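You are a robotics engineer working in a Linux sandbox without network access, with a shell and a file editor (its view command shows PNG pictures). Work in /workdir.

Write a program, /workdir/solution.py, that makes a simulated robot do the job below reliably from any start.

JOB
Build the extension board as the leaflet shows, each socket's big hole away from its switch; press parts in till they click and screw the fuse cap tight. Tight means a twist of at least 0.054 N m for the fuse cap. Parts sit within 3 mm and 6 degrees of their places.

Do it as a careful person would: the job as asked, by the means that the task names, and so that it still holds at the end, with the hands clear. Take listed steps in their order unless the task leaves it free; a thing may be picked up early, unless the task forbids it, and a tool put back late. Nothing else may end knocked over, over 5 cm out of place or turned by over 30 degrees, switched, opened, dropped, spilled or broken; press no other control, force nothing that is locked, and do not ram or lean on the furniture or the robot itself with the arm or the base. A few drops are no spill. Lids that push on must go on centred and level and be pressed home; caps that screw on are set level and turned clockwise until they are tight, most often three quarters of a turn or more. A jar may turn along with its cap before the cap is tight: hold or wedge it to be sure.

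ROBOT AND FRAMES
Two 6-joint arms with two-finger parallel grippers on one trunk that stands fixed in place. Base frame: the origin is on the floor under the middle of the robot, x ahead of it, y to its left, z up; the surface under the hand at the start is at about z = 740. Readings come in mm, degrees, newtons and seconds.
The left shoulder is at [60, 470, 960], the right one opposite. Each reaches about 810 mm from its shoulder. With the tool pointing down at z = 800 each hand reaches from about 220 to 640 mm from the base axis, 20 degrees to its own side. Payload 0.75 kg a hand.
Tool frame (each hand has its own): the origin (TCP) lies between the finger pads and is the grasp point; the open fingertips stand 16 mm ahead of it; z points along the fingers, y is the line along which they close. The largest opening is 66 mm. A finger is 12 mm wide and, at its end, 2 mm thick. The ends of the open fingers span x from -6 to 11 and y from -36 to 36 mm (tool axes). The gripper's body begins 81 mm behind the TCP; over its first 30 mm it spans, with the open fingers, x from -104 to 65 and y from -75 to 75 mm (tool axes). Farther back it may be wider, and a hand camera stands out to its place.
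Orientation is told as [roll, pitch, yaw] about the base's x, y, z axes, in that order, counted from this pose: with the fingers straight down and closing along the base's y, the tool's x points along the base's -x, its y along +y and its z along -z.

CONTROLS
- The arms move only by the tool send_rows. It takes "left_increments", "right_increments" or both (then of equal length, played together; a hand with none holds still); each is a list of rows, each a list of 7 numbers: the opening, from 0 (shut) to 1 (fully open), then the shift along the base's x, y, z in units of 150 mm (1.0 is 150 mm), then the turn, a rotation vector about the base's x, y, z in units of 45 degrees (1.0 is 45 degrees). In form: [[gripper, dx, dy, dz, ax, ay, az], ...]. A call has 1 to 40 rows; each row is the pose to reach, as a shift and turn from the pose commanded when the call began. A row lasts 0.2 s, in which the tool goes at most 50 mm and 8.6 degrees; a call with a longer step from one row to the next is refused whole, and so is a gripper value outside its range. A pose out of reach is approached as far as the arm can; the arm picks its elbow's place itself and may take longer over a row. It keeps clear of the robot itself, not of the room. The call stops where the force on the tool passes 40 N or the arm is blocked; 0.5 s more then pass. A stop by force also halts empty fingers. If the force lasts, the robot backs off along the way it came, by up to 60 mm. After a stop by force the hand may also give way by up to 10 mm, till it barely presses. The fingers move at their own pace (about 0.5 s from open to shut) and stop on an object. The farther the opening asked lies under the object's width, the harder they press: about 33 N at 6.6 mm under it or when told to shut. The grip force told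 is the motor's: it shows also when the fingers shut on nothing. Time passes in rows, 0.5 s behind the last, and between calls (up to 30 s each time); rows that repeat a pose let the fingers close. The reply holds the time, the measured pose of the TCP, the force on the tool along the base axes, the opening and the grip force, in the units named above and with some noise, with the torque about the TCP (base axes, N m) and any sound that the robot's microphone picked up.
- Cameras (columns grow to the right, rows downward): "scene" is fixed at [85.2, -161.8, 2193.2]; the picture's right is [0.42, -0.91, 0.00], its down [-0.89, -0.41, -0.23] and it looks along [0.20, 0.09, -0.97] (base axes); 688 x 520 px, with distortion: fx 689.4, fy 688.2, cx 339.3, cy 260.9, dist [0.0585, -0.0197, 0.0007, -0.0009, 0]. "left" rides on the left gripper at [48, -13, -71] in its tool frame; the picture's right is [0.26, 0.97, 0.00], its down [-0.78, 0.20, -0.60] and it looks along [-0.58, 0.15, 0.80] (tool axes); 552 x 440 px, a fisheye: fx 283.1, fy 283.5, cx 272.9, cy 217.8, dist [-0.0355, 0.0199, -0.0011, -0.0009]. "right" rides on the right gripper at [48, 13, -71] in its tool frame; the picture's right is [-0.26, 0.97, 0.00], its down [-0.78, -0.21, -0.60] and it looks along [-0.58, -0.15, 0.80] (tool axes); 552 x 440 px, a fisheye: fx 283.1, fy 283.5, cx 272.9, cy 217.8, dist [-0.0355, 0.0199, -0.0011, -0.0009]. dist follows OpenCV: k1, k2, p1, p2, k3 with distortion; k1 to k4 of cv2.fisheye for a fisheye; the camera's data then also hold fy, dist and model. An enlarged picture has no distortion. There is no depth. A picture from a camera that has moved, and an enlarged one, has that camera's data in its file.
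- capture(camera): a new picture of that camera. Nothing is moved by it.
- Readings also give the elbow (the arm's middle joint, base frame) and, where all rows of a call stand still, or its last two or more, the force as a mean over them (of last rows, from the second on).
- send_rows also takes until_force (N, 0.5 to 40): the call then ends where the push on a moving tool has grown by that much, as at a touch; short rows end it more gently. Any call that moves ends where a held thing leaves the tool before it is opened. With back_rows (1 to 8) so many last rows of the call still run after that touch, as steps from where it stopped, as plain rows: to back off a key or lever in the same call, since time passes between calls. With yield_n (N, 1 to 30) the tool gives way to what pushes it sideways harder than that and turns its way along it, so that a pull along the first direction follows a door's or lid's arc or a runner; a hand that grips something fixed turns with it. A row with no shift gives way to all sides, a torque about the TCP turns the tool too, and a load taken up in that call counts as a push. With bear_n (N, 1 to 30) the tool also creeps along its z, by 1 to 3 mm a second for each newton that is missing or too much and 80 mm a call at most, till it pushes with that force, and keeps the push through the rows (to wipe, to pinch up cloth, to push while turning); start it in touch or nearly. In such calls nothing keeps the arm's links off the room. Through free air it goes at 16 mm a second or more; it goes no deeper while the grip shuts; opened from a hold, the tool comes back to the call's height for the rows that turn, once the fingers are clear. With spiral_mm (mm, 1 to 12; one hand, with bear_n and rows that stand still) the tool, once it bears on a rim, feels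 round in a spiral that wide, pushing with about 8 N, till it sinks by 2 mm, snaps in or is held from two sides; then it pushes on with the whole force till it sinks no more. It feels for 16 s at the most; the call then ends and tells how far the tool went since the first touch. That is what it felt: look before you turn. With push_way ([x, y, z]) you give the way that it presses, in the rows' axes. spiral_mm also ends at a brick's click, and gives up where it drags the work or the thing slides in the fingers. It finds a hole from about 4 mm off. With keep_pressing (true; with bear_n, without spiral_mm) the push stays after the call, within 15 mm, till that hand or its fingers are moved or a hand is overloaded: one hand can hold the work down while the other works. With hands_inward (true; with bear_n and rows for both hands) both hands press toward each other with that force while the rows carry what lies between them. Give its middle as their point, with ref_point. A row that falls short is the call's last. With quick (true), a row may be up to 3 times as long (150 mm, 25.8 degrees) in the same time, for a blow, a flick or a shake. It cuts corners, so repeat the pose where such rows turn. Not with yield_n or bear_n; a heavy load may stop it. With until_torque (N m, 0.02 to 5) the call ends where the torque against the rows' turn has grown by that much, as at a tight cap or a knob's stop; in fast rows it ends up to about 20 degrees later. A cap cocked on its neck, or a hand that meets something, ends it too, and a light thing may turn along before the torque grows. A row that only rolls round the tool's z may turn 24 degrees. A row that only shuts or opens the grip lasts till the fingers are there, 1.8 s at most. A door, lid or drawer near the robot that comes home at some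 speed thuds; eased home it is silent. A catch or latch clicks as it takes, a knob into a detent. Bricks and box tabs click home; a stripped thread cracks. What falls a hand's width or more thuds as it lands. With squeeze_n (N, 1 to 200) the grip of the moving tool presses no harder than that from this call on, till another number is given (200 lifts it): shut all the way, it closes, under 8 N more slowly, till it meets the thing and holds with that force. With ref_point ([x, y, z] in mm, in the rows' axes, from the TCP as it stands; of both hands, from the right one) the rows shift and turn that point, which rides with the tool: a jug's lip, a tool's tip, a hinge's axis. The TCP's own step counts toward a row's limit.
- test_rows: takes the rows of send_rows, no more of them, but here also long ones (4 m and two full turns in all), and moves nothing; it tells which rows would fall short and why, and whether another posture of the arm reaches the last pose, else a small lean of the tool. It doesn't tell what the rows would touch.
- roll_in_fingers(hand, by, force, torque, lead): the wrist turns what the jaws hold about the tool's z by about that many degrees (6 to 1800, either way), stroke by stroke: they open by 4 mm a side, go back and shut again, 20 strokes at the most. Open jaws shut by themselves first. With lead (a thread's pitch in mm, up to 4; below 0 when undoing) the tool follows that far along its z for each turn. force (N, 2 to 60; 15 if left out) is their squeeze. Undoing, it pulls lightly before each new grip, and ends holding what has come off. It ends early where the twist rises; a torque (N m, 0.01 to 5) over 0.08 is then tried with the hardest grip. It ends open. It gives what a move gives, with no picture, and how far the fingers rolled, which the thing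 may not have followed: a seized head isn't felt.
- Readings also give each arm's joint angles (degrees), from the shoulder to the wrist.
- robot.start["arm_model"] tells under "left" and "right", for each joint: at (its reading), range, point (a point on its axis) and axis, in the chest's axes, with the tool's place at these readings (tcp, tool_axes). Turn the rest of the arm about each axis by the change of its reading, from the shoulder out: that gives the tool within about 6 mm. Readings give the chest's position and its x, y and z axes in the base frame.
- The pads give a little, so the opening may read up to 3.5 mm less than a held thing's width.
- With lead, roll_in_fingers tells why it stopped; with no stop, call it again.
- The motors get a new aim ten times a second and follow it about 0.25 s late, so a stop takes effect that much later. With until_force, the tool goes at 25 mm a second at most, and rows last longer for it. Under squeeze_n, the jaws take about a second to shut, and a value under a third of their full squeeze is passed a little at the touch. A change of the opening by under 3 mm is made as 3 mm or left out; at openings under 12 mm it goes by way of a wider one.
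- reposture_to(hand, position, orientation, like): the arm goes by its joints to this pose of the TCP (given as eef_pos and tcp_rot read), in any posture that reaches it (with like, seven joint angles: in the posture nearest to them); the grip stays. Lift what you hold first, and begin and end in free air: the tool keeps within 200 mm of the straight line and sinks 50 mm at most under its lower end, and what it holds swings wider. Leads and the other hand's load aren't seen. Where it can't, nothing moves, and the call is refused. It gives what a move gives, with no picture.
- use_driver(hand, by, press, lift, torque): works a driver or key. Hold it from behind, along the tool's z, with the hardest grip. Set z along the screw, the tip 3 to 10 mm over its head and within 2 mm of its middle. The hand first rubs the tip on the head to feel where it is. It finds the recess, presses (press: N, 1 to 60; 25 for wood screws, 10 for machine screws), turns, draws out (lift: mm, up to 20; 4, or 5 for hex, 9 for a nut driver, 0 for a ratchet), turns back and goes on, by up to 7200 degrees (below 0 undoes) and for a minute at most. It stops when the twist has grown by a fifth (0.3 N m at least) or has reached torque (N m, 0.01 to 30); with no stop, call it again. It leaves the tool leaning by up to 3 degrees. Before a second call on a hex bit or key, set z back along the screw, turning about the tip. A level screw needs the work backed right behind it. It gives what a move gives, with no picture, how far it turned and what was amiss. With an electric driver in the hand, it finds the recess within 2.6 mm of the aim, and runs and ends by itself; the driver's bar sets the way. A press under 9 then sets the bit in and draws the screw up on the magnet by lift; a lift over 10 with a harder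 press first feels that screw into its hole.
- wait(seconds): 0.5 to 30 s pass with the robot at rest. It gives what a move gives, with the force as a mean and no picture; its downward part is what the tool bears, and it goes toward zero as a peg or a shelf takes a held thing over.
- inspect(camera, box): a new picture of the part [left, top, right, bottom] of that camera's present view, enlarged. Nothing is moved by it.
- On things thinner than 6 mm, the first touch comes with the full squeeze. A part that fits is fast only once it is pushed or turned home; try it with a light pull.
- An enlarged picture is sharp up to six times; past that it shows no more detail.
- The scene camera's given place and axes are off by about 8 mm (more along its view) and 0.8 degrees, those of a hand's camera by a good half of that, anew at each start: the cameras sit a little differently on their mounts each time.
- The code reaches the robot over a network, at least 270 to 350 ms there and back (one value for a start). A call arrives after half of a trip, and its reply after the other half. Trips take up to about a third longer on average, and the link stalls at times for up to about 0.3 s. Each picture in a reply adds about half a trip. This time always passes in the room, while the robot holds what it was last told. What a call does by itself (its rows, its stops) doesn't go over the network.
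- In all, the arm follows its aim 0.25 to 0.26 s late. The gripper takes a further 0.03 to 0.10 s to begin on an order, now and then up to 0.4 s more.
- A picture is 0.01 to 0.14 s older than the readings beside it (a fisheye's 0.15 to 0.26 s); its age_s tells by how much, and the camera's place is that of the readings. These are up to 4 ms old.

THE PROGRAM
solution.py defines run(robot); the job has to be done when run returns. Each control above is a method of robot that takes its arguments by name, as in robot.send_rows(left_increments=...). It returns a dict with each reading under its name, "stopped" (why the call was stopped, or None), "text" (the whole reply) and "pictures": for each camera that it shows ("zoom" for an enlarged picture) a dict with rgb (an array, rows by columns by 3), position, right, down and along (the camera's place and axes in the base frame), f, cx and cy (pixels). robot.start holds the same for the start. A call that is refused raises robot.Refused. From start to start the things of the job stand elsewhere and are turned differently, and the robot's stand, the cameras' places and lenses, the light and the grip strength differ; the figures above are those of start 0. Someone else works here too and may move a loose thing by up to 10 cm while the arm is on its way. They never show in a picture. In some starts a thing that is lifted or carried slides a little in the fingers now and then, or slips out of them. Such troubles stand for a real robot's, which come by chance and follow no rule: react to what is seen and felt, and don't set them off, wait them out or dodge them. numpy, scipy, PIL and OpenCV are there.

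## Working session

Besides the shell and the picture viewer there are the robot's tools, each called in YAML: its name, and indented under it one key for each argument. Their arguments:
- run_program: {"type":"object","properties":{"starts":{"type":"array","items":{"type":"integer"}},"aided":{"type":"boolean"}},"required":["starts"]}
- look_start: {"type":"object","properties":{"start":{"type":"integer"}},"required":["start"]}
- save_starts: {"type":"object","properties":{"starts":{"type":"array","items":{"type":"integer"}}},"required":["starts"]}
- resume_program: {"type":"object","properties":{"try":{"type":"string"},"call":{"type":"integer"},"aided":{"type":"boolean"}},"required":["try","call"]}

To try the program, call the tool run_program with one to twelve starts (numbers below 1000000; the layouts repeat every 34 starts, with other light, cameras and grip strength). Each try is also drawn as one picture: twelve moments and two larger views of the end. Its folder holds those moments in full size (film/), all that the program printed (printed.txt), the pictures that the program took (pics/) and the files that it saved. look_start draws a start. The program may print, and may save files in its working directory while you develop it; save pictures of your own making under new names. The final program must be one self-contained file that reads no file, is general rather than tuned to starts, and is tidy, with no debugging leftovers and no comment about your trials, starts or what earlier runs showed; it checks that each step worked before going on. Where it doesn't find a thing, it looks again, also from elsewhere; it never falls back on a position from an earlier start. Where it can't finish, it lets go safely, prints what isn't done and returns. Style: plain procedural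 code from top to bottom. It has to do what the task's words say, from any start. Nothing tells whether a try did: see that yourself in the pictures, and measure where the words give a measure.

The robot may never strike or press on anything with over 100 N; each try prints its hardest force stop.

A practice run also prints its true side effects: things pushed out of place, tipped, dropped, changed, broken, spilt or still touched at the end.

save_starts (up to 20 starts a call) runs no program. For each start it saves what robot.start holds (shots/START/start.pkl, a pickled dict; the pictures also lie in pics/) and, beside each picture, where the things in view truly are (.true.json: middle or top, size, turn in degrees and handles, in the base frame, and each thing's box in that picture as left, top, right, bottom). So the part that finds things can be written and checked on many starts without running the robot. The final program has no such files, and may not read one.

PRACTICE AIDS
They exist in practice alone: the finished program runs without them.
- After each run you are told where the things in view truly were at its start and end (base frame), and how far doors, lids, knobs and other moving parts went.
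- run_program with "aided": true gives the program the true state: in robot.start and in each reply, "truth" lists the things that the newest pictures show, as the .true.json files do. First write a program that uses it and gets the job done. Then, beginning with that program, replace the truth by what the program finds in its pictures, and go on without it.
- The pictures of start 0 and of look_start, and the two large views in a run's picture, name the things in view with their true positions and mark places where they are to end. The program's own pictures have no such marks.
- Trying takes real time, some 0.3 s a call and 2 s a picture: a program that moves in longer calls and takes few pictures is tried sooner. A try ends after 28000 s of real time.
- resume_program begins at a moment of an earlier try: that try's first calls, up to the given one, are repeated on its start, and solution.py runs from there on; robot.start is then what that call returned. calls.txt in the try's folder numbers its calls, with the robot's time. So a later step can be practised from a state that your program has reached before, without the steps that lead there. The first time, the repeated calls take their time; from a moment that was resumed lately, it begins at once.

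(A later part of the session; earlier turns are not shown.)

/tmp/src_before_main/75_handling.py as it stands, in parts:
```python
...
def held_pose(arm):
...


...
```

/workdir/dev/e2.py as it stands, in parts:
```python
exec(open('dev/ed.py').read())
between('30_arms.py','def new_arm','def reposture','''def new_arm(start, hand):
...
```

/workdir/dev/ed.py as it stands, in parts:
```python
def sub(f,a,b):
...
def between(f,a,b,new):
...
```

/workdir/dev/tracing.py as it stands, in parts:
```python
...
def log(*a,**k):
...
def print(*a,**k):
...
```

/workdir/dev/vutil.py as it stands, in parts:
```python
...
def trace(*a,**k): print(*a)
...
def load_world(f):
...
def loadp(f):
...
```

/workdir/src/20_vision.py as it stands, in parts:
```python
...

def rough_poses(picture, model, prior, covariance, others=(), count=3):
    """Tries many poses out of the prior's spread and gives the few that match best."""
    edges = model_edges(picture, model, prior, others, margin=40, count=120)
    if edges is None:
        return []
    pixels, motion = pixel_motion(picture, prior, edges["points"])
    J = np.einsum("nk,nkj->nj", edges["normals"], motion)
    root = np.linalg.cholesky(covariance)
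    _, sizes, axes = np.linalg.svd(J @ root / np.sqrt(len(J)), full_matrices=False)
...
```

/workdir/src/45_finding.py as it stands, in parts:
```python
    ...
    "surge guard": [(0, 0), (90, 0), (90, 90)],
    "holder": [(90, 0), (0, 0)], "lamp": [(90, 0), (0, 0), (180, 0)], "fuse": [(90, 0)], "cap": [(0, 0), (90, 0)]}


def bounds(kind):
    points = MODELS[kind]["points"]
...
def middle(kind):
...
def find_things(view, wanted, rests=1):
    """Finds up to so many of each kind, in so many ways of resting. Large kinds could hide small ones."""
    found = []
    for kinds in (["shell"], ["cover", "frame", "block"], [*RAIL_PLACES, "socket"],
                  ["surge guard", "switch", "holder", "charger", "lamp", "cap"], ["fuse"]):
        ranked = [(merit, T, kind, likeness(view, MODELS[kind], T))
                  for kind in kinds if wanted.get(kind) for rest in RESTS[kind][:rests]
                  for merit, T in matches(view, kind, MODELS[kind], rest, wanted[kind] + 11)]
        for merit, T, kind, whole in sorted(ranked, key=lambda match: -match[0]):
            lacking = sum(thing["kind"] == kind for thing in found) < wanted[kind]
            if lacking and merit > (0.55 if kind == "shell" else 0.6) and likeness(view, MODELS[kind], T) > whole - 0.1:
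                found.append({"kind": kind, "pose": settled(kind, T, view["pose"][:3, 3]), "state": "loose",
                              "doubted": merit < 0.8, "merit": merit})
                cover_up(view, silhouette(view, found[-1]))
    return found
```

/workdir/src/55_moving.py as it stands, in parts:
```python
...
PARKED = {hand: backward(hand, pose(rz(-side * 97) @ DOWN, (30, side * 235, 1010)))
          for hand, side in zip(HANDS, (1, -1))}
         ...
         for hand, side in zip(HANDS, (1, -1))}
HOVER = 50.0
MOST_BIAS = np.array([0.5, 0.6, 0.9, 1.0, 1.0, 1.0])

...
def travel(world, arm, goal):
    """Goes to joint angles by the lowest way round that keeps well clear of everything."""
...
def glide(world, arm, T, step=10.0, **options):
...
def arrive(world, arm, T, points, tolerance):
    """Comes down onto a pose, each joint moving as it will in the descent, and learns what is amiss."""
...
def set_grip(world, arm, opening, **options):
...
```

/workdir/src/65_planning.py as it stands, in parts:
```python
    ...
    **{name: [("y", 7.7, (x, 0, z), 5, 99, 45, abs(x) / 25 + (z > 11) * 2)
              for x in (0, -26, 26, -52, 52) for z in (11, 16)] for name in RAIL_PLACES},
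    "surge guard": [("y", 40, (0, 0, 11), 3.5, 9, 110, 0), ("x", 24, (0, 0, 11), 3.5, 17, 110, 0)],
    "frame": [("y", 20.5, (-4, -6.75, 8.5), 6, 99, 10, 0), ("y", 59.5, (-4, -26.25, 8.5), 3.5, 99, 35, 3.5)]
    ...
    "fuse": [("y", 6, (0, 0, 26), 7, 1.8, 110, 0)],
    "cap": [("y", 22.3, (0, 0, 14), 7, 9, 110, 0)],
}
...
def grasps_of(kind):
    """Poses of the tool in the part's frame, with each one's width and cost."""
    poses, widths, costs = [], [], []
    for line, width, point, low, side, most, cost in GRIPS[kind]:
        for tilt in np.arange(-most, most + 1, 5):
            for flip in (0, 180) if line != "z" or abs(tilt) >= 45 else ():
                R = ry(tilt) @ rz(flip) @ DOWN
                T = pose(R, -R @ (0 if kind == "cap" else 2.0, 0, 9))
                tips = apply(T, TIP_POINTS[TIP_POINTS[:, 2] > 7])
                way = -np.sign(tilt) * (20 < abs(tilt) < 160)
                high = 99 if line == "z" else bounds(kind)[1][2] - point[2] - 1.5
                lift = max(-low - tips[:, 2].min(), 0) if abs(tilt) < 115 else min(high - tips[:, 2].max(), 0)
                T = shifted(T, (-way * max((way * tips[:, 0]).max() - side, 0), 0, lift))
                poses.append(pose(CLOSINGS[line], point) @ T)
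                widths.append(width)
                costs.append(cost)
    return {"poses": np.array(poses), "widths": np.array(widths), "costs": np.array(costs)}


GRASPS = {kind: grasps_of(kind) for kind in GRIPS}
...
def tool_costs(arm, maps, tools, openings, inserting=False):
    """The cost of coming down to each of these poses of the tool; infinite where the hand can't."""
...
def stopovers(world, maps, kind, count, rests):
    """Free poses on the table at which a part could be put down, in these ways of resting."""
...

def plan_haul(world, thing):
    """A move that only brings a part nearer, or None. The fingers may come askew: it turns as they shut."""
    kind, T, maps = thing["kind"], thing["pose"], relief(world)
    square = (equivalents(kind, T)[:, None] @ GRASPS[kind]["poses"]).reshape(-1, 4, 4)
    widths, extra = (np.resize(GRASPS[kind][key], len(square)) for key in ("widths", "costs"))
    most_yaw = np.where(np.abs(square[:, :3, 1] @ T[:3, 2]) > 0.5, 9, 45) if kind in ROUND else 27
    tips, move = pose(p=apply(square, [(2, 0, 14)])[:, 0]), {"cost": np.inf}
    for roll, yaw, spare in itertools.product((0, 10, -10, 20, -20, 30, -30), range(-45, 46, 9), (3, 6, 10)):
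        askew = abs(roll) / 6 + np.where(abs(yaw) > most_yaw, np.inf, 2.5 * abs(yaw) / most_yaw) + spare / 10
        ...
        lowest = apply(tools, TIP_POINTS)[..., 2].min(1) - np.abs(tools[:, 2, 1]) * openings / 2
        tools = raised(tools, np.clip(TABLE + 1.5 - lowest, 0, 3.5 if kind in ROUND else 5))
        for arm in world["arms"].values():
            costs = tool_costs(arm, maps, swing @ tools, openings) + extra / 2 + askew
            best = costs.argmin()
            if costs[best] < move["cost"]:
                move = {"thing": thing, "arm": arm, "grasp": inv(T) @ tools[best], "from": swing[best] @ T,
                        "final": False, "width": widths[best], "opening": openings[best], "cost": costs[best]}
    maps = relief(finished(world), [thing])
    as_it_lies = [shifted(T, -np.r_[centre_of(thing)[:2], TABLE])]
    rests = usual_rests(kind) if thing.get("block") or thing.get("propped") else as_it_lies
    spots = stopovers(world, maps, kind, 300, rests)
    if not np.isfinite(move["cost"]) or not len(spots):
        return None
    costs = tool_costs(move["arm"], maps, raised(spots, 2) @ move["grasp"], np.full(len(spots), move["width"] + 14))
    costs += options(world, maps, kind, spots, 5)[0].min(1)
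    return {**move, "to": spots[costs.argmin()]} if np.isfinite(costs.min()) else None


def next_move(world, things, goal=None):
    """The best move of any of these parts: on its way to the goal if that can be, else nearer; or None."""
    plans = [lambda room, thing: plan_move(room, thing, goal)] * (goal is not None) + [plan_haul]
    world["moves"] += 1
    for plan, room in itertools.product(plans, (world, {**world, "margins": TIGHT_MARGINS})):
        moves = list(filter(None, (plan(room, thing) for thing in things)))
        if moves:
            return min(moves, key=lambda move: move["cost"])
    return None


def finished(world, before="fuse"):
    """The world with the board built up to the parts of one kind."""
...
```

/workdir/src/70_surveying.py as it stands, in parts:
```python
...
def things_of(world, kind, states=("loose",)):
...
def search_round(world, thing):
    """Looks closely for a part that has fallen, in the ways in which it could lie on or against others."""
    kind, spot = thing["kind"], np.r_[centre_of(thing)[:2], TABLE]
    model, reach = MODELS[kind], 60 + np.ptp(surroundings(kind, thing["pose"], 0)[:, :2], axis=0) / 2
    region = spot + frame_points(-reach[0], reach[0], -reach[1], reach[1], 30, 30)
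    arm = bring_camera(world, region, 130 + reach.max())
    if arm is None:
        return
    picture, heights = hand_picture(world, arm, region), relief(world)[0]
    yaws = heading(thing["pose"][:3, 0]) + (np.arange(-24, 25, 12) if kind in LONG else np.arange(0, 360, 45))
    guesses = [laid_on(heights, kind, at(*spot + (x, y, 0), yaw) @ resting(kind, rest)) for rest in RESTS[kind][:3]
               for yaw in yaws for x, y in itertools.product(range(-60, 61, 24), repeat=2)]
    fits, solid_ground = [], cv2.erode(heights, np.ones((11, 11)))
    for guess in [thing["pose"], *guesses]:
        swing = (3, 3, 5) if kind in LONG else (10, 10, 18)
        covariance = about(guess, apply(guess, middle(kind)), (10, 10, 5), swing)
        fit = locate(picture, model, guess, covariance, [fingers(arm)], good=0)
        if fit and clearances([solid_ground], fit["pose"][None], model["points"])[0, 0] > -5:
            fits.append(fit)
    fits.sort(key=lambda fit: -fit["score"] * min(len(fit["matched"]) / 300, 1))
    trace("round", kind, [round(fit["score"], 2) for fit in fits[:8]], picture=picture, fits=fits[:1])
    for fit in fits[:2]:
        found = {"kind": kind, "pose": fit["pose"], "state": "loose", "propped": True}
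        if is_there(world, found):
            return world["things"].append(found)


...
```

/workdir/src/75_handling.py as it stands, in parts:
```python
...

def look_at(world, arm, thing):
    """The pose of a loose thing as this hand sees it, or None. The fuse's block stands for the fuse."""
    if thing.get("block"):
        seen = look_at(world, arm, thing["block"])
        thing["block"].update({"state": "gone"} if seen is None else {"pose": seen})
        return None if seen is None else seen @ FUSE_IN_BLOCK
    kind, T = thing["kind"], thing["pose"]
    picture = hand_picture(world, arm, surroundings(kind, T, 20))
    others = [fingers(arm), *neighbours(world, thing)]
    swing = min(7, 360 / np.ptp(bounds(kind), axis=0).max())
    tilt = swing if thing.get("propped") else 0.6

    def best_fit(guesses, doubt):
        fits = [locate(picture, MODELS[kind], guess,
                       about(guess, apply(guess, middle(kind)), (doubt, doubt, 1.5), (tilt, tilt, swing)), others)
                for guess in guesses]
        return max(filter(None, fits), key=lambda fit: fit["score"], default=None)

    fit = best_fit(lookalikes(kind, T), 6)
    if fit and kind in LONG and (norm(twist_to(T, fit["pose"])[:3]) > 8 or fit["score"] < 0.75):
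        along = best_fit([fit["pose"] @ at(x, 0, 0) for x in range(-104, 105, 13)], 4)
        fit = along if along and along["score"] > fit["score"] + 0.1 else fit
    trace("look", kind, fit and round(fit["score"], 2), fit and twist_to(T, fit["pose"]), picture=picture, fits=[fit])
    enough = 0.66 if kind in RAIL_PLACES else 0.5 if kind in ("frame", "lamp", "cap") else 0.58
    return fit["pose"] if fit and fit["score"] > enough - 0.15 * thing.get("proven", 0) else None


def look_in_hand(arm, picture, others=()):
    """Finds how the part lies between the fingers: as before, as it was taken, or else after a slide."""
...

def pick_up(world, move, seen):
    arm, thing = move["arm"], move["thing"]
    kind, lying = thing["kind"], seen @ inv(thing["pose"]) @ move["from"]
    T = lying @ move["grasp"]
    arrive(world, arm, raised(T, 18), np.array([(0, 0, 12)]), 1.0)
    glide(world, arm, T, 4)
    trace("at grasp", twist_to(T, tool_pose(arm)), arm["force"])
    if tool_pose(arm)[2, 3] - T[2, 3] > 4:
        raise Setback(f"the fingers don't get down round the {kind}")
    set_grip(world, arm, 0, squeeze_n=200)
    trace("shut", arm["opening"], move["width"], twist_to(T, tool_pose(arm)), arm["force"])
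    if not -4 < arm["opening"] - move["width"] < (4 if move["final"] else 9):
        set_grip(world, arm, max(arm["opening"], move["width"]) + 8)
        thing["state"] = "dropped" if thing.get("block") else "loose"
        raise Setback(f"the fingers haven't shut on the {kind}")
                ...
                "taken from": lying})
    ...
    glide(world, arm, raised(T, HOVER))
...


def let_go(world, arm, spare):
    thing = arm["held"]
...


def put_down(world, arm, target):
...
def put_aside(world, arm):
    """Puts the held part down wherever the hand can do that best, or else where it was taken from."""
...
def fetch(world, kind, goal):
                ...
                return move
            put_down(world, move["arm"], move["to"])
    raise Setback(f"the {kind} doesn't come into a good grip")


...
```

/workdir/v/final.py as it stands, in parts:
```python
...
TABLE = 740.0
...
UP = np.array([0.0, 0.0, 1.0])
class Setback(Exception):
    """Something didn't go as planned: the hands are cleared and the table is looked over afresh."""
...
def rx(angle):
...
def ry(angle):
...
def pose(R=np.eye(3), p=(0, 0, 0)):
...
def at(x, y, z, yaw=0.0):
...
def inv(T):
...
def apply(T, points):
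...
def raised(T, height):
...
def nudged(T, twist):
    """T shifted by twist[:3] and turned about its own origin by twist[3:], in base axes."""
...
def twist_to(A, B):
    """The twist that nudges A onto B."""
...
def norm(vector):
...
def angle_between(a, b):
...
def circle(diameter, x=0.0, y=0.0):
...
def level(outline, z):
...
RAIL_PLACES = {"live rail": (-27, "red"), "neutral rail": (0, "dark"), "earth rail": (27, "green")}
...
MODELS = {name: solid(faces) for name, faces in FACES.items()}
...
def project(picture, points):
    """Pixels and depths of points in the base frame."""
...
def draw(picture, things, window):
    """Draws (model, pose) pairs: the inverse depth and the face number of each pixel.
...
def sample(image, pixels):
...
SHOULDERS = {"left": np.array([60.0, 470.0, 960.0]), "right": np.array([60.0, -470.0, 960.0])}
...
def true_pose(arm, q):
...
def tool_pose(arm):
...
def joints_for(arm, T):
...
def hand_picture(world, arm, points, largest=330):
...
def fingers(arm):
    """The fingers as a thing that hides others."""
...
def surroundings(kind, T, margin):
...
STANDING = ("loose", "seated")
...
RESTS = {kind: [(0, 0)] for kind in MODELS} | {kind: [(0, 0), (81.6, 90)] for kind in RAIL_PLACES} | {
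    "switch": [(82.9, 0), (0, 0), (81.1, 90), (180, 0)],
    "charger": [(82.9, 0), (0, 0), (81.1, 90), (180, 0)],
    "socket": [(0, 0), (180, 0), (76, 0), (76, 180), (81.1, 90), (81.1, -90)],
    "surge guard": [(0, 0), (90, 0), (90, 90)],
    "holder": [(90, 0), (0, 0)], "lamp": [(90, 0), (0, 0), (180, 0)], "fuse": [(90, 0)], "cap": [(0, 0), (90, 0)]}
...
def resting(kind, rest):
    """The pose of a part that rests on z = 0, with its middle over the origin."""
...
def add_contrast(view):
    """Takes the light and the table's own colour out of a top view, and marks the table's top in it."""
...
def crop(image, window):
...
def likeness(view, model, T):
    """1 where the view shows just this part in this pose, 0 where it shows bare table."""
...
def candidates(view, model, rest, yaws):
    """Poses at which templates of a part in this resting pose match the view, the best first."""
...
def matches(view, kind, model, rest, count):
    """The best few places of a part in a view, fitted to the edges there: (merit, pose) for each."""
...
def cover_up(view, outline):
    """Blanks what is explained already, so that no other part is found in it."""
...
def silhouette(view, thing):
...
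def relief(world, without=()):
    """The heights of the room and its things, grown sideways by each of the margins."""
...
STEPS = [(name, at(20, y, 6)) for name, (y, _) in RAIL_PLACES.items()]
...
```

View /workdir/v/m.png

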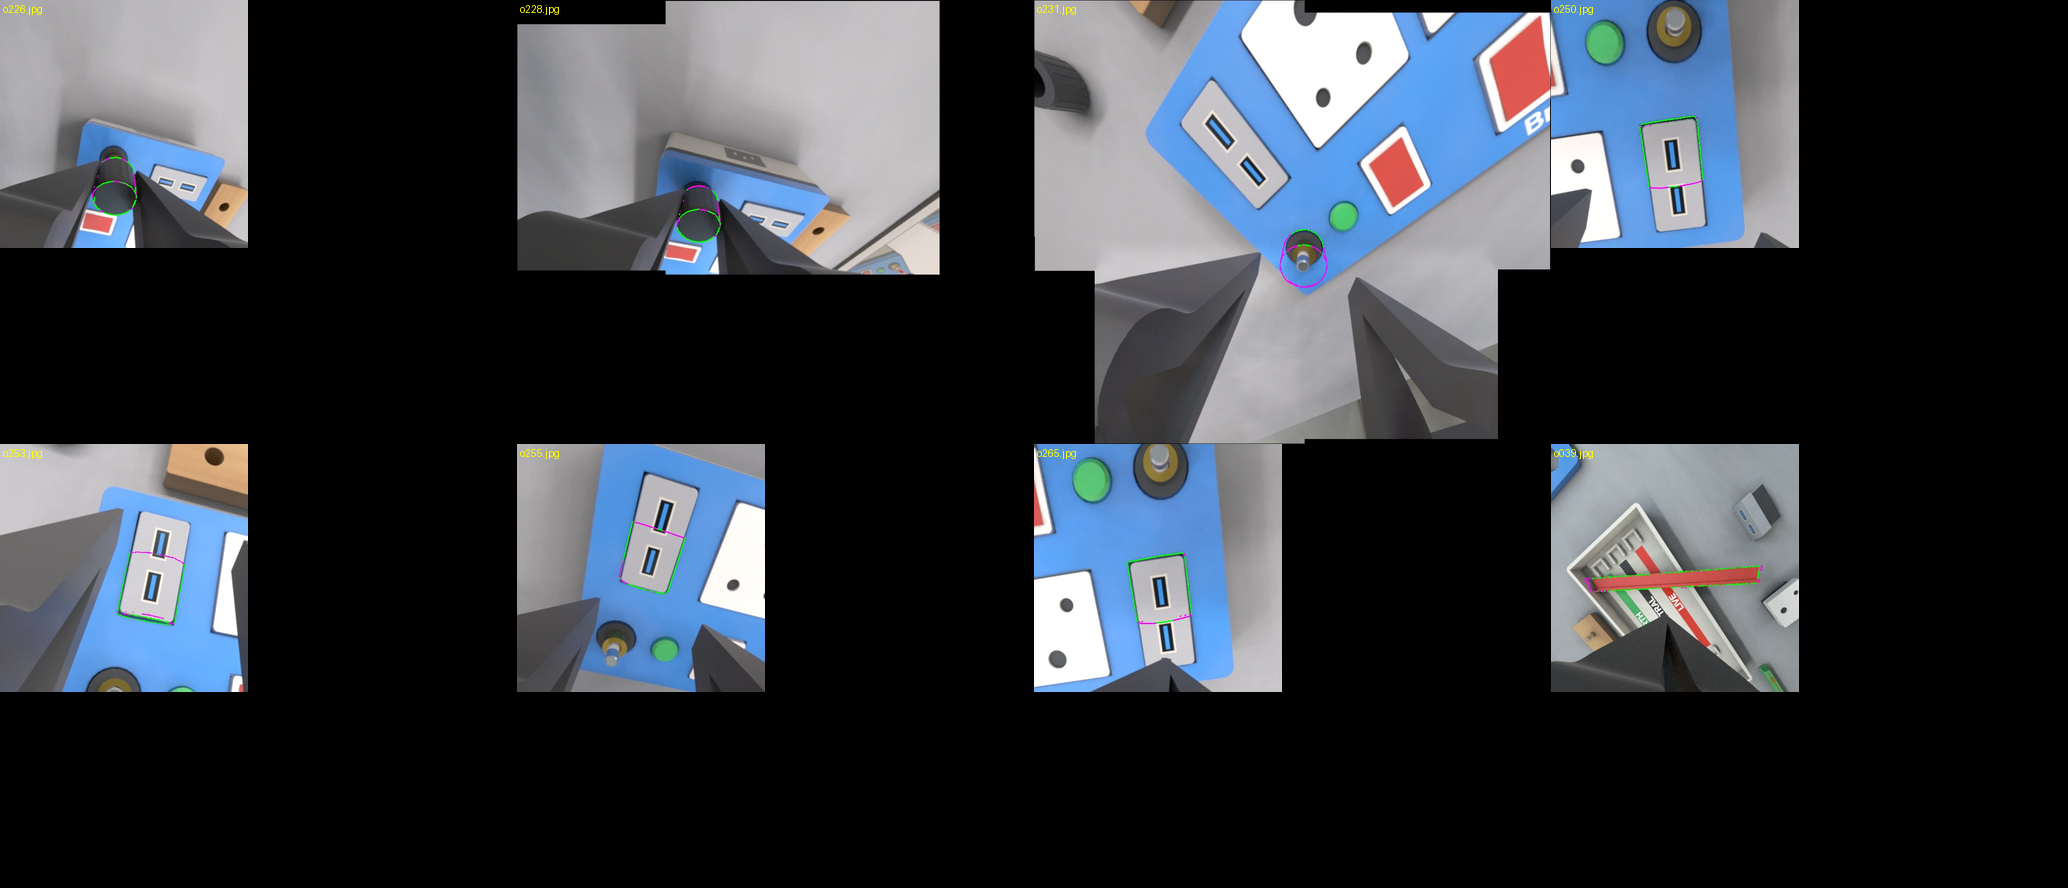

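```bash
cd /workdir && R=runs/065_start51; python3 - <<'E'
from PIL import Image
R='runs/065_start51/'
ims=[Image.open(R+'o226.jpg').crop((100,250,450,550)),Image.open(R+'o228.jpg').crop((230,300,580,600)),Image.open(R+'o230.jpg').resize((400,350)),Image.open(R+'o241.jpg')]
M=Image.new('RGB',(1460,370));x=0
for i in ims: M.paste(i,(x,0));x+=i.size[0]
M.save('v/m.png')
E
sed -n '887,900p' $R/calls.txt | cut -c1-150; grep -h "in? " runs/06[245]*/log.txt | head -0; for d in runs/06[245]_*; do python3 dev/lg.py ${d#runs/} 18 0 60 'in\?|stroke|seat' 2>/dev/null | head -3 | cut -c1-62 | tr '\n' '|'; echo; done
```

```text
887 1952.8 s send_rows
888 1953.1 s inspect
889 1953.6 s inspect
890 1956.5 s send_rows
891 1959.6 s send_rows
892 1961.0 s send_rows
893 1963.2 s send_rows
894 1972.2 s send_rows
895 1978.7 s send_rows
896 1979.0 s inspect
897 1979.5 s inspect
898 1980.0 s inspect
899 1980.4 s inspect
900 1983.9 s send_rows
[987] in? 6.1 [-.82 -.39 6.0 .79 .31 .03] |[989] stroke 80.0 151.2 [-0.5 -.85 .16] [.04 .17 .03] [1.2 0. |[995] seat cap [.75 .83] [[0.1 -.11 4.2 .96 -.48 0.1] [.89 2.0|
[875] in? 4.3 [1.2 .22 4.3 -0.1 0.1 .08] |[877] stroke 104.0 151.8 [0.2 0.1 .27] [.07 -.06 .02] [-1.8 2.|[885] seat cap [.69 .65] [[-.05 -.12 4.1 .31 -.59 .31] [2.3 .3|
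[937] in? 8.3 [-1.1 .29 7.7 1.7 -3.3 -.04] |[952] in? 2.7 [4. .42 2.3 -.15 2.7 -.07] |[996] in? 4.9 [1.5 .25 4.9 .48 .08 -.23] |
[931] in? 5.2 [.44 -.24 5.2 .18 .05 .08] |[933] stroke 96.0 152.3 [.29 -1.1 .52] [.05 .16 .05] [-0.7 -0.|[941] seat cap [.73 .65] [[.07 -.17 4.6 .44 -.95 -.44] [2.0 1.|
[835] in? 6.5 [-.31 .55 6.4 .39 -.44 -.21] |[852] in? 4.8 [.54 .46 4.6 1.4 .44 -.31] |[854] stroke 104.0 152.7 [.36 -.46 -.21] [-.11 .13 .04] [-1.4 |


[896] in? 5.8 [.45 .25 5.8 .22 .12 .17] |[898] stroke 104.0 151.2 [0.3 -.44 .01] [0.0 .12 .06] [0.2 0.3|[906] seat cap [.75 0.7] [[-.02 -.03 4. .73 -.69 -.61] [1.8 2.|
[816] in? 4.7 [-.57 .41 4.6 .23 -.17 .28] |[818] stroke 80.0 152.1 [.22 -.96 .51] [.07 .13 .09] [1.8 -2.1|[826] seat cap [.68 .63] [[-.02 -.08 4.0 .76 -.44 .34] [.82 1.|
[832] in? 4.3 [.73 -.07 4.2 .04 0.1 .08] |[834] stroke 88.0 151.2 [.13 -.98 .33] [.22 .12 -.02] [0.4 -0.|[842] seat cap [.68 .68] [[.06 -.14 4.2 .44 -.64 -.52] [1.6 1.|
[920] in? 5.2 [.04 .05 5.1 .23 .45 -.05] |[922] stroke 80.0 148.5 [-.31 .29 -.05] [.04 -.08 0.0] [-4.1 1|[928] seat cap [.76 .74] [[.05 -.08 4.7 .68 -.47 -.19] [1.8 1.|
[924] in? 7.5 [-.77 .57 7.5 .21 -.26 -.17] |[941] in? 6.7 [-.25 .25 6.7 .34 -.38 .06] |[955] in? 5.5 [-.56 -.61 5.1 -1.1 2.5 -.27] |
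[974] in? 6.2 [-1.4 -0.3 5.4 -.17 6.7 -.43] |[976] stroke 80.0 152.2 [-0.4 0.2 .05] [.22 .29 .03] [0. 0.3 1|[984] seat cap [.72 .73] [[-.08 .01 4.5 0.9 -.27 -.11] [.78 2.|
[1024] in? 11.2 [2.1 -.78 11.1 .13 -.38 -.05] |[1069] in? 6.3 [-2.5 -.49 6.2 -.44 .09 -.05] |[1071] stroke 280.0 151.8 [3.0 1.1 .03] [.07 .17 .05] [5.9 -5.|
[945] in? 5.0 [.49 -.29 5.0 -.04 -.25 -.36] |[947] stroke 96.0 154.6 [-.41 -.91 .13] [-.21 -.06 .07] [-1.8 |[955] seat cap [.72 .68] [[-.08 .09 4.2 .35 -.68 .13] [2.1 1.8|
[1245] in? 5.3 [1.8 .06 5.2 0.3 -.25 -.63] |[1247] stroke 104.0 154.4 [.19 2.6 -.15] [0.1 0.2 .06] [-2. 2.|[1255] seat cap [.74 .68] [[-.11 .06 4.0 .93 -.36 .02] [1.8 1.|
[885] in? 6.3 [-.03 -.27 6.2 -.01 1.7 .57] |[887] stroke 184.0 151.3 [.66 1.0 -0.2] [.12 -.11 -.02] [-3.6 |[893] seat cap [.73 .83] [[-.12 -.04 4.0 -1.4 .11 -0.3] [.63 -|
[939] in? 4.8 [-.95 .41 4.8 0.1 .09 -.56] |[941] stroke 72.0 150.7 [.41 -0.5 .18] [.17 .19 -.03] [-0.4 0.|[947] seat cap [.78 .78] [[.01 -.11 4.9 .73 .02 .16] [.49 2.4 |
[895] in? 5.1 [.67 -0.1 5.0 -.36 -.47 .15] |[897] stroke 104.0 153.8 [-.84 1.0 -.05] [.24 .21 .02] [-1.4 0|[905] seat cap [.73 .68] [[.07 -.21 4.5 .47 -.78 -.28] [1.6 1.|
[873] in? 6.3 [-1.4 -.29 5.5 .22 6.9 .11] |[875] stroke 112.0 154.7 [0.6 -0.4 .13] [.24 .15 .05] [-0.1 0.|[883] seat cap [.72 .63] [[.04 -0.1 4.2 .16 -1.2 -.31] [2.4 .9|
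[969] in? 5.1 [.62 .99 5.1 .15 -.04 .04] |[971] stroke 96.0 151.5 [.51 -1.2 1.] [-.06 -.01 -.01] [-0.8 0|[979] seat cap [.75 .71] [[-.08 -.03 4.7 .59 -.57 .03] [1.7 2.|

[931] in? 4.8 [-.99 .43 4.8 .27 -.02 .11] |[933] stroke 72.0 148.7 [.87 -.06 .59] [.07 .04 -.05] [-2.1 -0|[941] seat cap [.76 .65] [[-.03 -.08 4.9 .78 -.71 .18] [1.6 1.|
[889] in? 6.1 [-.97 .91 6.0 .54 .01 -0.1] |[891] stroke 88.0 153.1 [1.3 -.37 .71] [0.1 .15 -.03] [1.5 -1.|[899] seat cap [.25 .28] [[-.15 .03 -.19 -0.6 .79 .11] [1.2 2.|
[880] in? 6.8 [-1.2 -.42 5.9 .33 7.1 -.26] |[896] in? 5.0 [.87 .02 5.0 .08 -.52 -.25] |[898] stroke 88.0 156.0 [-0.4 -1.6 0.6] [.12 .09 .03] [0. -0.9|
[932] in? 5.2 [.41 .29 5.1 .14 .34 -.51] |[934] stroke 104.0 152.8 [.81 0.4 .07] [-.09 .02 .01] [-1.2 2.|[942] seat cap [.75 .69] [[.02 -0.1 4.6 0.4 -.26 .06] [2.2 1.8|
[1219] in? 5.7 [-1.6 .22 4.7 .34 8.6 -.76] |[1221] stroke 96.0 155.8 [-.67 1.3 -.45] [.27 .04 -.01] [-0.4 |[1229] seat cap [.73 .66] [[-.03 -.07 4.2 .77 -.47 .58] [1.2 1|
[1190] in? 4.9 [.06 .25 4.9 -.15 .26 -.66] |[1192] stroke 88.0 148.8 [-.84 .05 .27] [-.06 -.03 .01] [-3.8 |[1200] seat cap [.78 0.7] [[.02 -.12 4.5 .63 -.93 -.15] [1.5 1|
```

View /workdir/v/m.png

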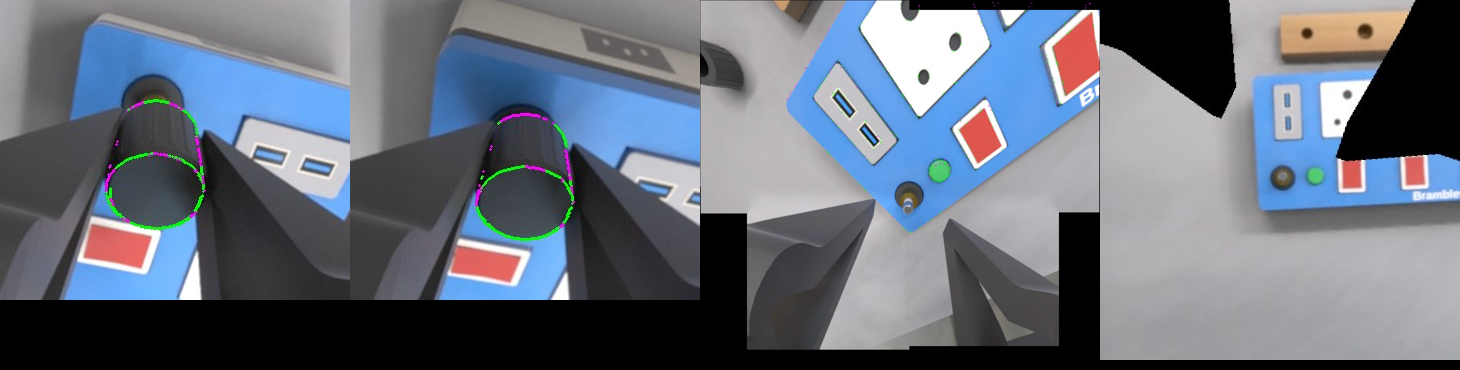

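```bash
cd /workdir && cat > dev/t_cap.py <<'E'
exec(open('/workdir/dev/vutil.py').read())
pic,d=loadp('runs/065_start51/p233.pkl')
print(d.keys())
im=(255*(pic['rgb']/255.)**.7).astype(np.uint8)
im[d['on table']==0]=(im[d['on table']==0]*np.array([1,.7,.7])).astype(np.uint8)
Image.fromarray(im[:,150:900]).save('v/m.png')
view=add_contrast({**pic,'covered':d['covered']});view['on table']=d['on table']
for t in d['things']:
    if t['state'] in STANDING: cover_up(view,silhouette(view,t))
for rest in RESTS['cap']:
    print(rest,[(round(m,2),T[:2,3].round().tolist()) for m,T in sorted(matches(view,'cap',MODELS['cap'],rest,12),key=lambda x:-x[0])])
E
python3 dev/t_cap.py
```

```text
dict_keys(['jpg', 'f', 'centre', 'pose', 'covered', 'on table', 'contrast', 'fits', 'tag', 'arms', 'things'])
(0, 0) [(np.float64(0.72), [235.0, 565.0]), (np.float64(0.67), [235.0, 534.0]), (np.float64(0.66), [236.0, 514.0]), (np.float64(0.65), [231.0, 92.0]), (np.float64(0.63), [220.0, 227.0]), (np.float64(0.62), [236.0, 500.0]), (np.float64(0.6), [234.0, 126.0]), (np.float64(0.6), [241.0, 200.0]), (np.float64(0.6), [244.0, 132.0]), (np.float64(0.6), [243.0, 118.0]), (np.float64(0.59), [241.0, 228.0]), (np.float64(0.59), [242.0, 159.0])]
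(90, 0) [(np.float64(0.73), [222.0, 563.0]), (np.float64(0.72), [223.0, 535.0]), (np.float64(0.71), [246.0, 517.0]), (np.float64(0.67), [195.0, 564.0]), (np.float64(0.66), [208.0, 514.0]), (np.float64(0.66), [235.0, 512.0]), (np.float64(0.63), [431.0, 268.0]), (np.float64(0.63), [242.0, 145.0]), (np.float64(0.63), [241.0, 239.0]), (np.float64(0.62), [244.0, 108.0]), (np.float64(0.62), [241.0, 222.0]), (np.float64(0.61), [241.0, 180.0])]
```

View /workdir/v/m.png

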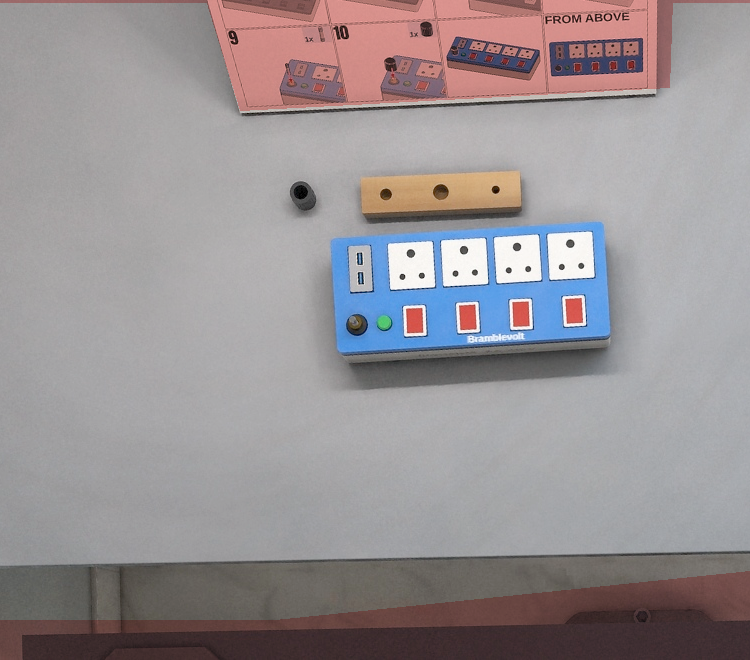

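```bash
cd /workdir && cat >> dev/t_cap.py <<'E'
for rest in RESTS['cap']:
    c=candidates(view,MODELS['cap'],resting('cap',rest),np.arange(0,360,360 if rest[0]==0 else 15))
    print(len(c),[(k,T[:2,3].round().tolist(),round(likeness(view,MODELS['cap'],T),2)) for k,T in enumerate(c) if T[0,3]>300][:6])
print([(t['kind'],t['state'],t['pose'][:3,3].round()) for t in d['things'] if t['state']!='seated'])
x=view['contrast'][150:240,410:500]
Image.fromarray(np.hstack([cv2.resize(np.uint8(np.clip(128+x*100,0,255)),None,fx=4,fy=4),cv2.resize(view['rgb'][150:240,410:500],None,fx=4,fy=4)])).save('v/m.png')
E
python3 dev/t_cap.py | tail -3
```

```text
83 [(29, [610.0, 343.0], np.float32(0.9)), (51, [432.0, 249.0], np.float32(0.87)), (53, [430.0, 285.0], np.float32(0.87)), (55, [436.0, 211.0], np.float32(0.88)), (61, [438.0, 177.0], np.float32(0.88)), (62, [440.0, 137.0], np.float32(0.88))]
95 [(12, [430.0, 264.0], np.float32(0.87)), (13, [432.0, 232.0], np.float32(0.87)), (17, [432.0, 216.0], np.float32(0.85)), (18, [434.0, 194.0], np.float32(0.86)), (26, [436.0, 158.0], np.float32(0.86)), (30, [616.0, 337.0], np.float32(0.88))]
[('shell', 'loose', array([510., 176., 740.])), ('block', 'loose', array([613., 208., 740.])), ('cap', 'gone', array([474., 288., 800.]))]
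```

```bash
cd /workdir && cat > dev/t_col.py <<'E'
exec(open('/workdir/dev/vutil.py').read())
import collections
def colour_error(picture, model, T, others):
    _, faces, colours, owners, _ = draw(picture, [(model, T), *others], (0, 0, *picture["rgb"].shape[1::-1]))
    own = (owners[faces] == 0) & picture["rgb"].any(2)
    seen, expected = picture["smooth"][own], colours[faces[own]]
    return np.median(np.log((seen + 15) / (expected + 15)), 0)
def bore(picture,T):
    top=23.3 if T[2,2]>0 else 0
    return [np.median(sample(picture["smooth"], project(picture, apply(T, level(circle(d), top)))[0][None])) for d in (6, 17)]
S=collections.defaultdict(list);B=[]
for run in sorted(glob.glob('runs/06[245]_*')):
    for l in open(run+'/log.txt'):
        import re
        m=re.match(r'\[\d+\] look (.*?) (0\.\d+) .*#(\d+)',l)
        if not m or float(m.group(2))<0.5: continue
        kind=m.group(1)
        if kind in('socket','switch') and int(m.group(3))%4: continue
        pic,d=loadp(run+'/p%03d.pkl'%int(m.group(3)));T=d['fits'][0]
        hand=min(d['arms'],key=lambda h:norm(tool_pose(d['arms'][h])[:3,3]-pic['pose'][:3,3]))
        e=colour_error(pic,MODELS[kind],T,[fingers(d['arms'][hand])])
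        S[kind].append((e.mean(),norm(e-e.mean()),run[5:]+'#'+m.group(3)))
        if kind=='cap' and abs(T[2,2])>.9:
            i,o=bore(pic,T);B.append(round(float(i/o),2))
for k,v in S.items():
    a=sorted(v);h=sorted(v,key=lambda x:-x[1])
    print(k,len(v),'light',[round(float(x[0]),2) for x in a[:2]+a[-3:]],a[-1][2],'hue',[round(float(x[1]),2) for x in h[:3]],h[0][2])
print(sorted(B));print([(round(float(x[0]),2),round(float(x[1]),2),x[2][-6:]) for x in sorted(S['cap'])[-14:]])
E
python3 dev/t_col.py
```

```text
Traceback (most recent call last):
  File "/workdir/dev/t_col.py", line 21, in <module>
    e=colour_error(pic,MODELS[kind],T,[fingers(d['arms'][hand])])
                       ~~~~~~^^^^^^
KeyError: 'socket 1.0 [ 1.09  1.55 '
```

```bash
cd /workdir && sed -i 's/look (.\*?) (0\\.\\d+) /look ([a-z ]+) ([01]\\.\\d+) /' dev/t_col.py && grep -n "re.match" dev/t_col.py && python3 dev/t_col.py
```

```text
15:        m=re.match(r'\[\d+\] look ([a-z ]+) ([01]\.\d+) .*#(\d+)',l)
live rail 47 light [-0.3, -0.27, 0.17, 0.17, 0.29] 065_start48#37 hue [0.2, 0.18, 0.18] 065_start48#36
neutral rail 45 light [-0.34, -0.31, 0.19, 0.27, 0.34] 062_start40#36 hue [0.14, 0.14, 0.13] 062_start50#42
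earth rail 29 light [-0.36, -0.25, 0.12, 0.15, 0.22] 065_start51#44 hue [0.12, 0.09, 0.09] 064_start37#45
surge guard 52 light [-0.17, -0.14, 0.29, 0.3, 0.37] 062_start57#49 hue [0.3, 0.3, 0.27] 065_start45#47
frame 88 light [-0.32, -0.24, 0.09, 0.14, 0.15] 065_start51#23 hue [0.13, 0.13, 0.12] 062_start40#90
charger 58 light [-0.5, -0.44, 0.2, 0.23, 0.28] 062_start57#74 hue [0.19, 0.14, 0.13] 062_start57#71
switch 62 light [-0.33, -0.24, 0.15, 0.15, 0.17] 062_start57#160 hue [0.39, 0.28, 0.26] 064_start37#144
holder 86 light [-0.41, -0.36, 0.16, 0.21, 0.22] 065_start51#167 hue [0.15, 0.14, 0.12] 064_start37#167
lamp 71 light [-0.25, -0.22, 0.3, 0.31, 0.32] 062_start57#190 hue [0.26, 0.19, 0.19] 062_start57#193
cover 57 light [-0.15, -0.15, 0.18, 0.18, 0.23] 065_start51#201 hue [0.18, 0.17, 0.17] 064_start37#196
block 29 light [-0.27, -0.22, 0.22, 0.23, 0.25] 062_start57#230 hue [0.13, 0.1, 0.09] 064_start37#211
cap 65 light [-0.2, -0.17, 1.2, 1.21, 1.29] 065_start51#253 hue [0.17, 0.16, 0.13] 064_start37#224
socket 19 light [-0.19, -0.06, 0.17, 0.19, 0.21] 065_start51#112 hue [0.05, 0.04, 0.04] 062_start41#80
fuse 7 light [-0.43, -0.41, -0.38, -0.38, -0.35] 062_start63#248 hue [0.07, 0.07, 0.06] 062_start63#248
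[0.96, 0.99, 0.99, 0.99, 0.99, 0.99, 0.99, 0.99, 0.99, 0.99, 0.99, 0.99, 0.99, 0.99, 1.0, 1.0, 1.0, 1.0, 1.0, 1.0, 1.0, 1.0, 1.0, 1.0, 1.0, 1.01, 1.01, 1.01, 1.01, 1.01, 1.01, 1.01, 1.01, 1.01, 1.01, 1.02, 1.02, 1.02, 1.02, 1.02, 1.02, 1.02, 1.02, 1.02, 1.02, 1.03, 1.04, 1.04, 1.04, 1.04, 1.06, 1.08]
[(0.3, 0.05, '40#234'), (1.05, 0.03, '51#269'), (1.07, 0.02, '51#271'), (1.08, 0.03, '51#267'), (1.1, 0.03, '51#250'), (1.11, 0.03, '51#252'), (1.13, 0.03, '51#255'), (1.15, 0.02, '51#265'), (1.17, 0.03, '51#254'), (1.19, 0.03, '51#272'), (1.19, 0.02, '51#270'), (1.2, 0.03, '51#268'), (1.21, 0.03, '51#266'), (1.29, 0.02, '51#253')]
```

```bash
cd /workdir && python3 - <<'E'
exec(open('dev/ed.py').read())
# more candidates when few things are sought
sub('src/45_finding.py','''for merit, T in matches(view, kind, MODELS[kind], rest, wanted[kind] + 11)]''','''for merit, T in matches(view, kind, MODELS[kind], rest, wanted[kind] + 11 + 60 // len(wanted) ** 2)]''')
sub('src/45_finding.py','''"holder": [(90, 0), (0, 0)], "lamp": [(90, 0), (0, 0), (180, 0)], "fuse": [(90, 0)], "cap": [(0, 0), (90, 0)]}''',
'''"holder": [(90, 0), (0, 0)],
    "lamp": [(90, 0), (0, 0), (180, 0)],
    "fuse": [(90, 0)],
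    "cap": [(0, 0), (90, 0), (180, 0)]}''')
sub('src/20_vision.py','''def rough_poses(''','''def has_its_colours(picture, model, T, others):
    """True if what the picture shows inside the model's outline is about as light as it and of its hue."""
    _, faces, colours, owners, _ = draw(picture, [(model, T), *others], (0, 0, *picture["rgb"].shape[1::-1]))
    own = (owners[faces] == 0) & picture["rgb"].any(2)
    error = np.median(np.log((picture["smooth"][own] + 15) / (colours[faces[own]] + 15)), 0)
    return abs(error.mean()) < 0.75 and norm(error - error.mean()) < 0.6


def rough_poses(''')
sub('src/70_surveying.py','''    for fit in fits[:2]:
        found =''','''    for fit in itertools.islice((fit for fit in fits if has_its_colours(picture, model, fit["pose"], [fingers(arm)])), 2):
        found =''')
sub('src/70_surveying.py','''    for fit in itertools.islice((fit for fit in fits if has_its_colours(picture, model, fit["pose"], [fingers(arm)])), 2):
''','''    likely = (fit for fit in fits if has_its_colours(picture, model, fit["pose"], [fingers(arm)]))
    for fit in itertools.islice(likely, 2):
''')
sub('src/75_handling.py','''    return fit["pose"] if fit and fit["score"] > enough - 0.15 * thing.get("proven", 0) else None
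''','''    enough -= 0.15 * thing.get("proven", 0)
    if not fit or fit["score"] < enough or not has_its_colours(picture, MODELS[kind], fit["pose"], others):
        return None
    return right_way_round(picture, fit["pose"]) if kind == "cap" else fit["pose"]
''')
sub('src/75_handling.py','''def look_at(world, arm, thing):''','''def right_way_round(picture, T):
    """The cap's ends have the same outline. The one that faces the camera is its mouth if its middle is darker."""
    height, sight = bounds("cap")[1][2], picture["pose"][:3, 3] - apply(T, middle("cap"))
    flipped = T @ pose(ry(180), UP * height)
    top_first, mouth_first = (T, flipped) if T[:3, 2] @ sight > 0 else (flipped, T)
    if angle_between(top_first[:3, 2], sight) > 68:
        return T
    rings = project(picture, apply(top_first, [level(circle(diameter), height) for diameter in (6, 17)]))[0]
    bore, rim = np.median(sample(picture["smooth"], rings), (1, 2))
    trace("bore", round(bore / rim, 2))
    return mouth_first if bore < 0.8 * rim else top_first


def look_at(world, arm, thing):''')
between('src/75_handling.py','def pick_up(','def let_go(','''def shut_on(world, move, lying):
    """Shuts the fingers on a part that has this pose, and notes how they hold it."""
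    arm, thing, T = move["arm"], move["thing"], lying @ move["grasp"]
    set_grip(world, arm, 0, squeeze_n=200)
    trace("shut", arm["opening"], move["width"], twist_to(T, tool_pose(arm)), arm["force"])
    if not -4 < arm["opening"] - move["width"] < (4 if move["final"] else 9):
        set_grip(world, arm, max(arm["opening"], move["width"]) + 8)
        if thing.get("block"):
            thing["state"] = "dropped"
        raise Setback(f"the fingers haven't shut on the {thing['kind']}")
    grasp = move["grasp"] @ nudged(np.eye(4), twist_to(np.eye(4), inv(T) @ tool_pose(arm)) * (1, 0, 1, 0, 1, 0))
    arm.update({"held": thing, "grasp": grasp, "in hand": inv(grasp), "held width": arm["opening"],
                "taken from": lying})
    thing.update(state="held", block=None, propped=False, proven=False)


def pick_up(world, move, seen):
    arm, kind = move["arm"], move["thing"]["kind"]
    lying = seen @ inv(move["thing"]["pose"]) @ move["from"]
    T = lying @ move["grasp"]
    arrive(world, arm, raised(T, 18), np.array([(0, 0, 12)]), 1.0)
    glide(world, arm, T, 4)
    trace("at grasp", twist_to(T, tool_pose(arm)), arm["force"])
    if tool_pose(arm)[2, 3] - T[2, 3] > 4:
        raise Setback(f"the fingers don't get down round the {kind}")
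    shut_on(world, move, lying)
    glide(world, arm, raised(T, HOVER))
    look_in_hand(arm, hand_picture(world, arm, surroundings(kind, held_pose(arm), 8), 1000))


def hand_over(world, giver):
    """Passes a rail that lay on its side to the other hand, which takes it by its back. Gives that hand."""
    move = plan_hand_over(world, giver)
    taker, back = move["arm"], pose(p=-HANDS_APART * UP)
    travel(world, giver, joints_for(giver, move["from"] @ inv(giver["in hand"])))
    look_in_hand(giver, hand_picture(world, giver, surroundings(move["thing"]["kind"], held_pose(giver), 10)))
    lying, taker["grip"] = held_pose(giver), move["width"] + 22
    T = lying @ move["grasp"]
    travel(world, taker, joints_for(taker, T @ back))
    try:
        glide(world, taker, T @ pose(p=-25 * UP))
        arrive(world, taker, T @ pose(p=-25 * UP), np.array([(0, 0, 12)]), 1.0)
        glide(world, taker, T, 4)
        shut_on(world, move, lying)
        giver["held"] = None
        set_grip(world, giver, giver["opening"] + 24)
    finally:
        empty = taker if giver["held"] else giver
        glide(world, empty, true_pose(empty, empty["target"]) @ back)
        travel(world, empty, PARKED[empty["hand"]])
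    return taker


''')
sub('src/75_handling.py','''            put_down(world, move["arm"], move["to"])
    raise Setback(f"the {kind} doesn't come''','''            if by_its_side(move):
                put_aside(world, hand_over(world, move["arm"]))
            else:
                put_down(world, move["arm"], move["to"])
    raise Setback(f"the {kind} doesn't come''')
sub('src/65_planning.py','''              for x in (0, -26, 26, -52, 52) for z in (11, 16)] for name in RAIL_PLACES},''','''              for x in (0, -26, 26, -52, 52) for z in (11, 16)]
       + [("z", 15.3, (x, 0, 7.7), 2.5, 99, 30, 0) for x in (-40, 40, -66, 66)] for name in RAIL_PLACES},''')
sub('src/65_planning.py','''if line != "z" or abs(tilt) >= 45 else ():''','''if line != "z" or abs(tilt) >= 45 or kind in RAIL_PLACES else ():''')
sub('src/65_planning.py','''"cap": [("y", 22.3, (0, 0, 14), 7, 9, 110, 0)]''','''"cap": [("y", 22.3, (0, 0, 14), 7, 9, 180, 0)]''')
sub('src/65_planning.py','''    maps = relief(finished(world), [thing])
    as_it_lies''','''    if np.isfinite(move["cost"]) and by_its_side(move):
        return {**move, "to": T}
    maps = relief(finished(world), [thing])
    as_it_lies''')
sub('src/65_planning.py','''def plan_haul(''','''def by_its_side(move):
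    return move["thing"]["kind"] in RAIL_PLACES and abs(move["grasp"][2, 1]) > 0.7


def plan_haul(''')
sub('src/65_planning.py','''def next_move(''','''def plan_hand_over(world, giver):
    """The other hand's move to take a rail in mid air. Both hands lean outward, at right angles to each other."""
    thing, maps = giver["held"], relief(world)
    taker, grasps = next(arm for arm in world["arms"].values() if arm is not giver), GRASPS[thing["kind"]]
    apart = np.abs(grasps["poses"][:, 0, 3] - inv(giver["in hand"])[0, 3])
    fine = np.flatnonzero((apart > 75) & (grasps["poses"][:, 2, 2] < -0.93))
    poses = np.array([at(x, y, TABLE + 150, yaw) @ pose(rx(roll)) for x, y, yaw, roll in itertools.product(
        (300, 360, 420), (-60, 0, 60), range(0, 360, 20), (45, -45))])
    costs = grasps["costs"][fine]
    for arm, holds in ((giver, inv(giver["in hand"])[None]), (taker, grasps["poses"][fine])):
        tools = (poses[:, None] @ holds).reshape(-1, 4, 4)
        cost = sum(tool_costs(arm, maps, tools @ pose(p=-back * UP), np.full(len(tools), 40))
                   for back in (0, HANDS_APART))
        costs = costs + (cost + 10 * tools[:, 1, 2] * np.sign(SHOULDERS[arm["hand"]][1])).reshape(len(poses), -1)
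    if not np.isfinite(costs.min()):
        raise Setback(f"the hands can't pass the {thing['kind']} on")
    best, number = np.unravel_index(costs.argmin(), costs.shape)
    return {"thing": thing, "arm": taker, "grasp": grasps["poses"][fine[number]], "final": False,
            "width": grasps["widths"][fine[number]], "from": poses[best], "cost": costs.min()}


def next_move(''')
sub('src/55_moving.py','HOVER = 50.0\n','HOVER, HANDS_APART = 50.0, 80.0\n')
E
cat > dev/t_hand.py <<'E'
exec(open('/workdir/dev/vutil.py').read())
w=load_world('runs/065_start48/ck_cal.pkl')
pic,d=loadp('runs/065_start48/p042.pkl');w['things']=d['things'];w['board']=things_of(w,'shell')[0]
th=things_of(w,'live rail')[0];th['pose']=d['fits'][0]
print(th['pose'].round(2))
goal=w['board']['pose']@STEPS[0][1]
P=[th['pose']]+list(stopovers(w,relief(w,[th]),'live rail',5,[resting('live rail',(81.6,90))]))
for T in P:
    th['pose']=T;th['state']='loose';t=time.time()
    m=next_move(w,[th],goal)
    if m is None: print(None);continue
    arm=m['arm'];arm.update({'held':th,'in hand':inv(m['grasp'])});th['state']='held'
    h=plan_hand_over(w,arm)
    print(arm['hand'],round(m['cost'],1),by_its_side(m),m['grasp'][:3,3].round(1),'|',round(h['cost'],1),h['from'][:3,3],h['grasp'][:3,3].round(),(h['from']@m['grasp'])[:3,2],(h['from']@h['grasp'])[:3,2],round(time.time()-t))
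    arm['held']=None
E
(python3 dev/t_upside.py cap > v/a1.txt 2>&1 &); python3 dev/t_hand.py; cat v/a1.txt
```

```text
[[ -0.84   0.19   0.51 407.55]
 [  0.5   -0.11   0.86  54.86]
 [  0.22   0.97  -0.   782.  ]
 [  0.     0.     0.     1.  ]]
left 0.6 True [39.6 14.6  7.7] | -5.3 [420. -60. 890.] [-52.   0.  23.] [ 0.07 -0.71 -0.7 ] [ 0.01  0.73 -0.68] 14
left 1.1 True [38.  13.5  7.7] | -3.4 [420. -60. 890.] [-50.   0.  22.] [-0.   -0.71 -0.71] [ 0.    0.71 -0.71] 13
left 1.1 True [38.  13.5  7.7] | -3.4 [420. -60. 890.] [-50.   0.  22.] [-0.   -0.71 -0.71] [ 0.    0.71 -0.71] 7
left 2.5 True [-70.3  13.3   9.9] | -4.5 [300. -60. 890.] [26.  0. 23.] [ 0.43 -0.43 -0.79] [-0.07  0.71 -0.7 ] 6
left 0.7 True [39.6 14.6  7.7] | -5.3 [420. -60. 890.] [-52.   0.  23.] [ 0.07 -0.71 -0.7 ] [ 0.01  0.73 -0.68] 6
right 4.4 True [-38.   13.5  12.6] | -4.8 [420. -60. 890.] [49.  0. 22.] [ 0.    0.43 -0.9 ] [-0.09 -0.7  -0.7 ] 6
cap [('l', np.float64(14.6), 90, [40, 50]), ('l', np.float64(6.8), 0, [40, 50]), ('l', np.float64(0.0), 0, [0, 0])] 7
cap [('l', np.float64(19.2), 180, [0, 0]), ('l', np.float64(14.6), 90, [40, 50]), ('l', np.float64(6.8), 0, [40, 50]), ('l', np.float64(0.0), 0, [0, 0])] 10
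cap [('l', np.float64(18.6), 180, [0, 0]), ('l', np.float64(14.6), 90, [40, 50]), ('l', np.float64(6.8), 0, [40, 50]), ('l', np.float64(0.0), 0, [0, 0])] 10
```

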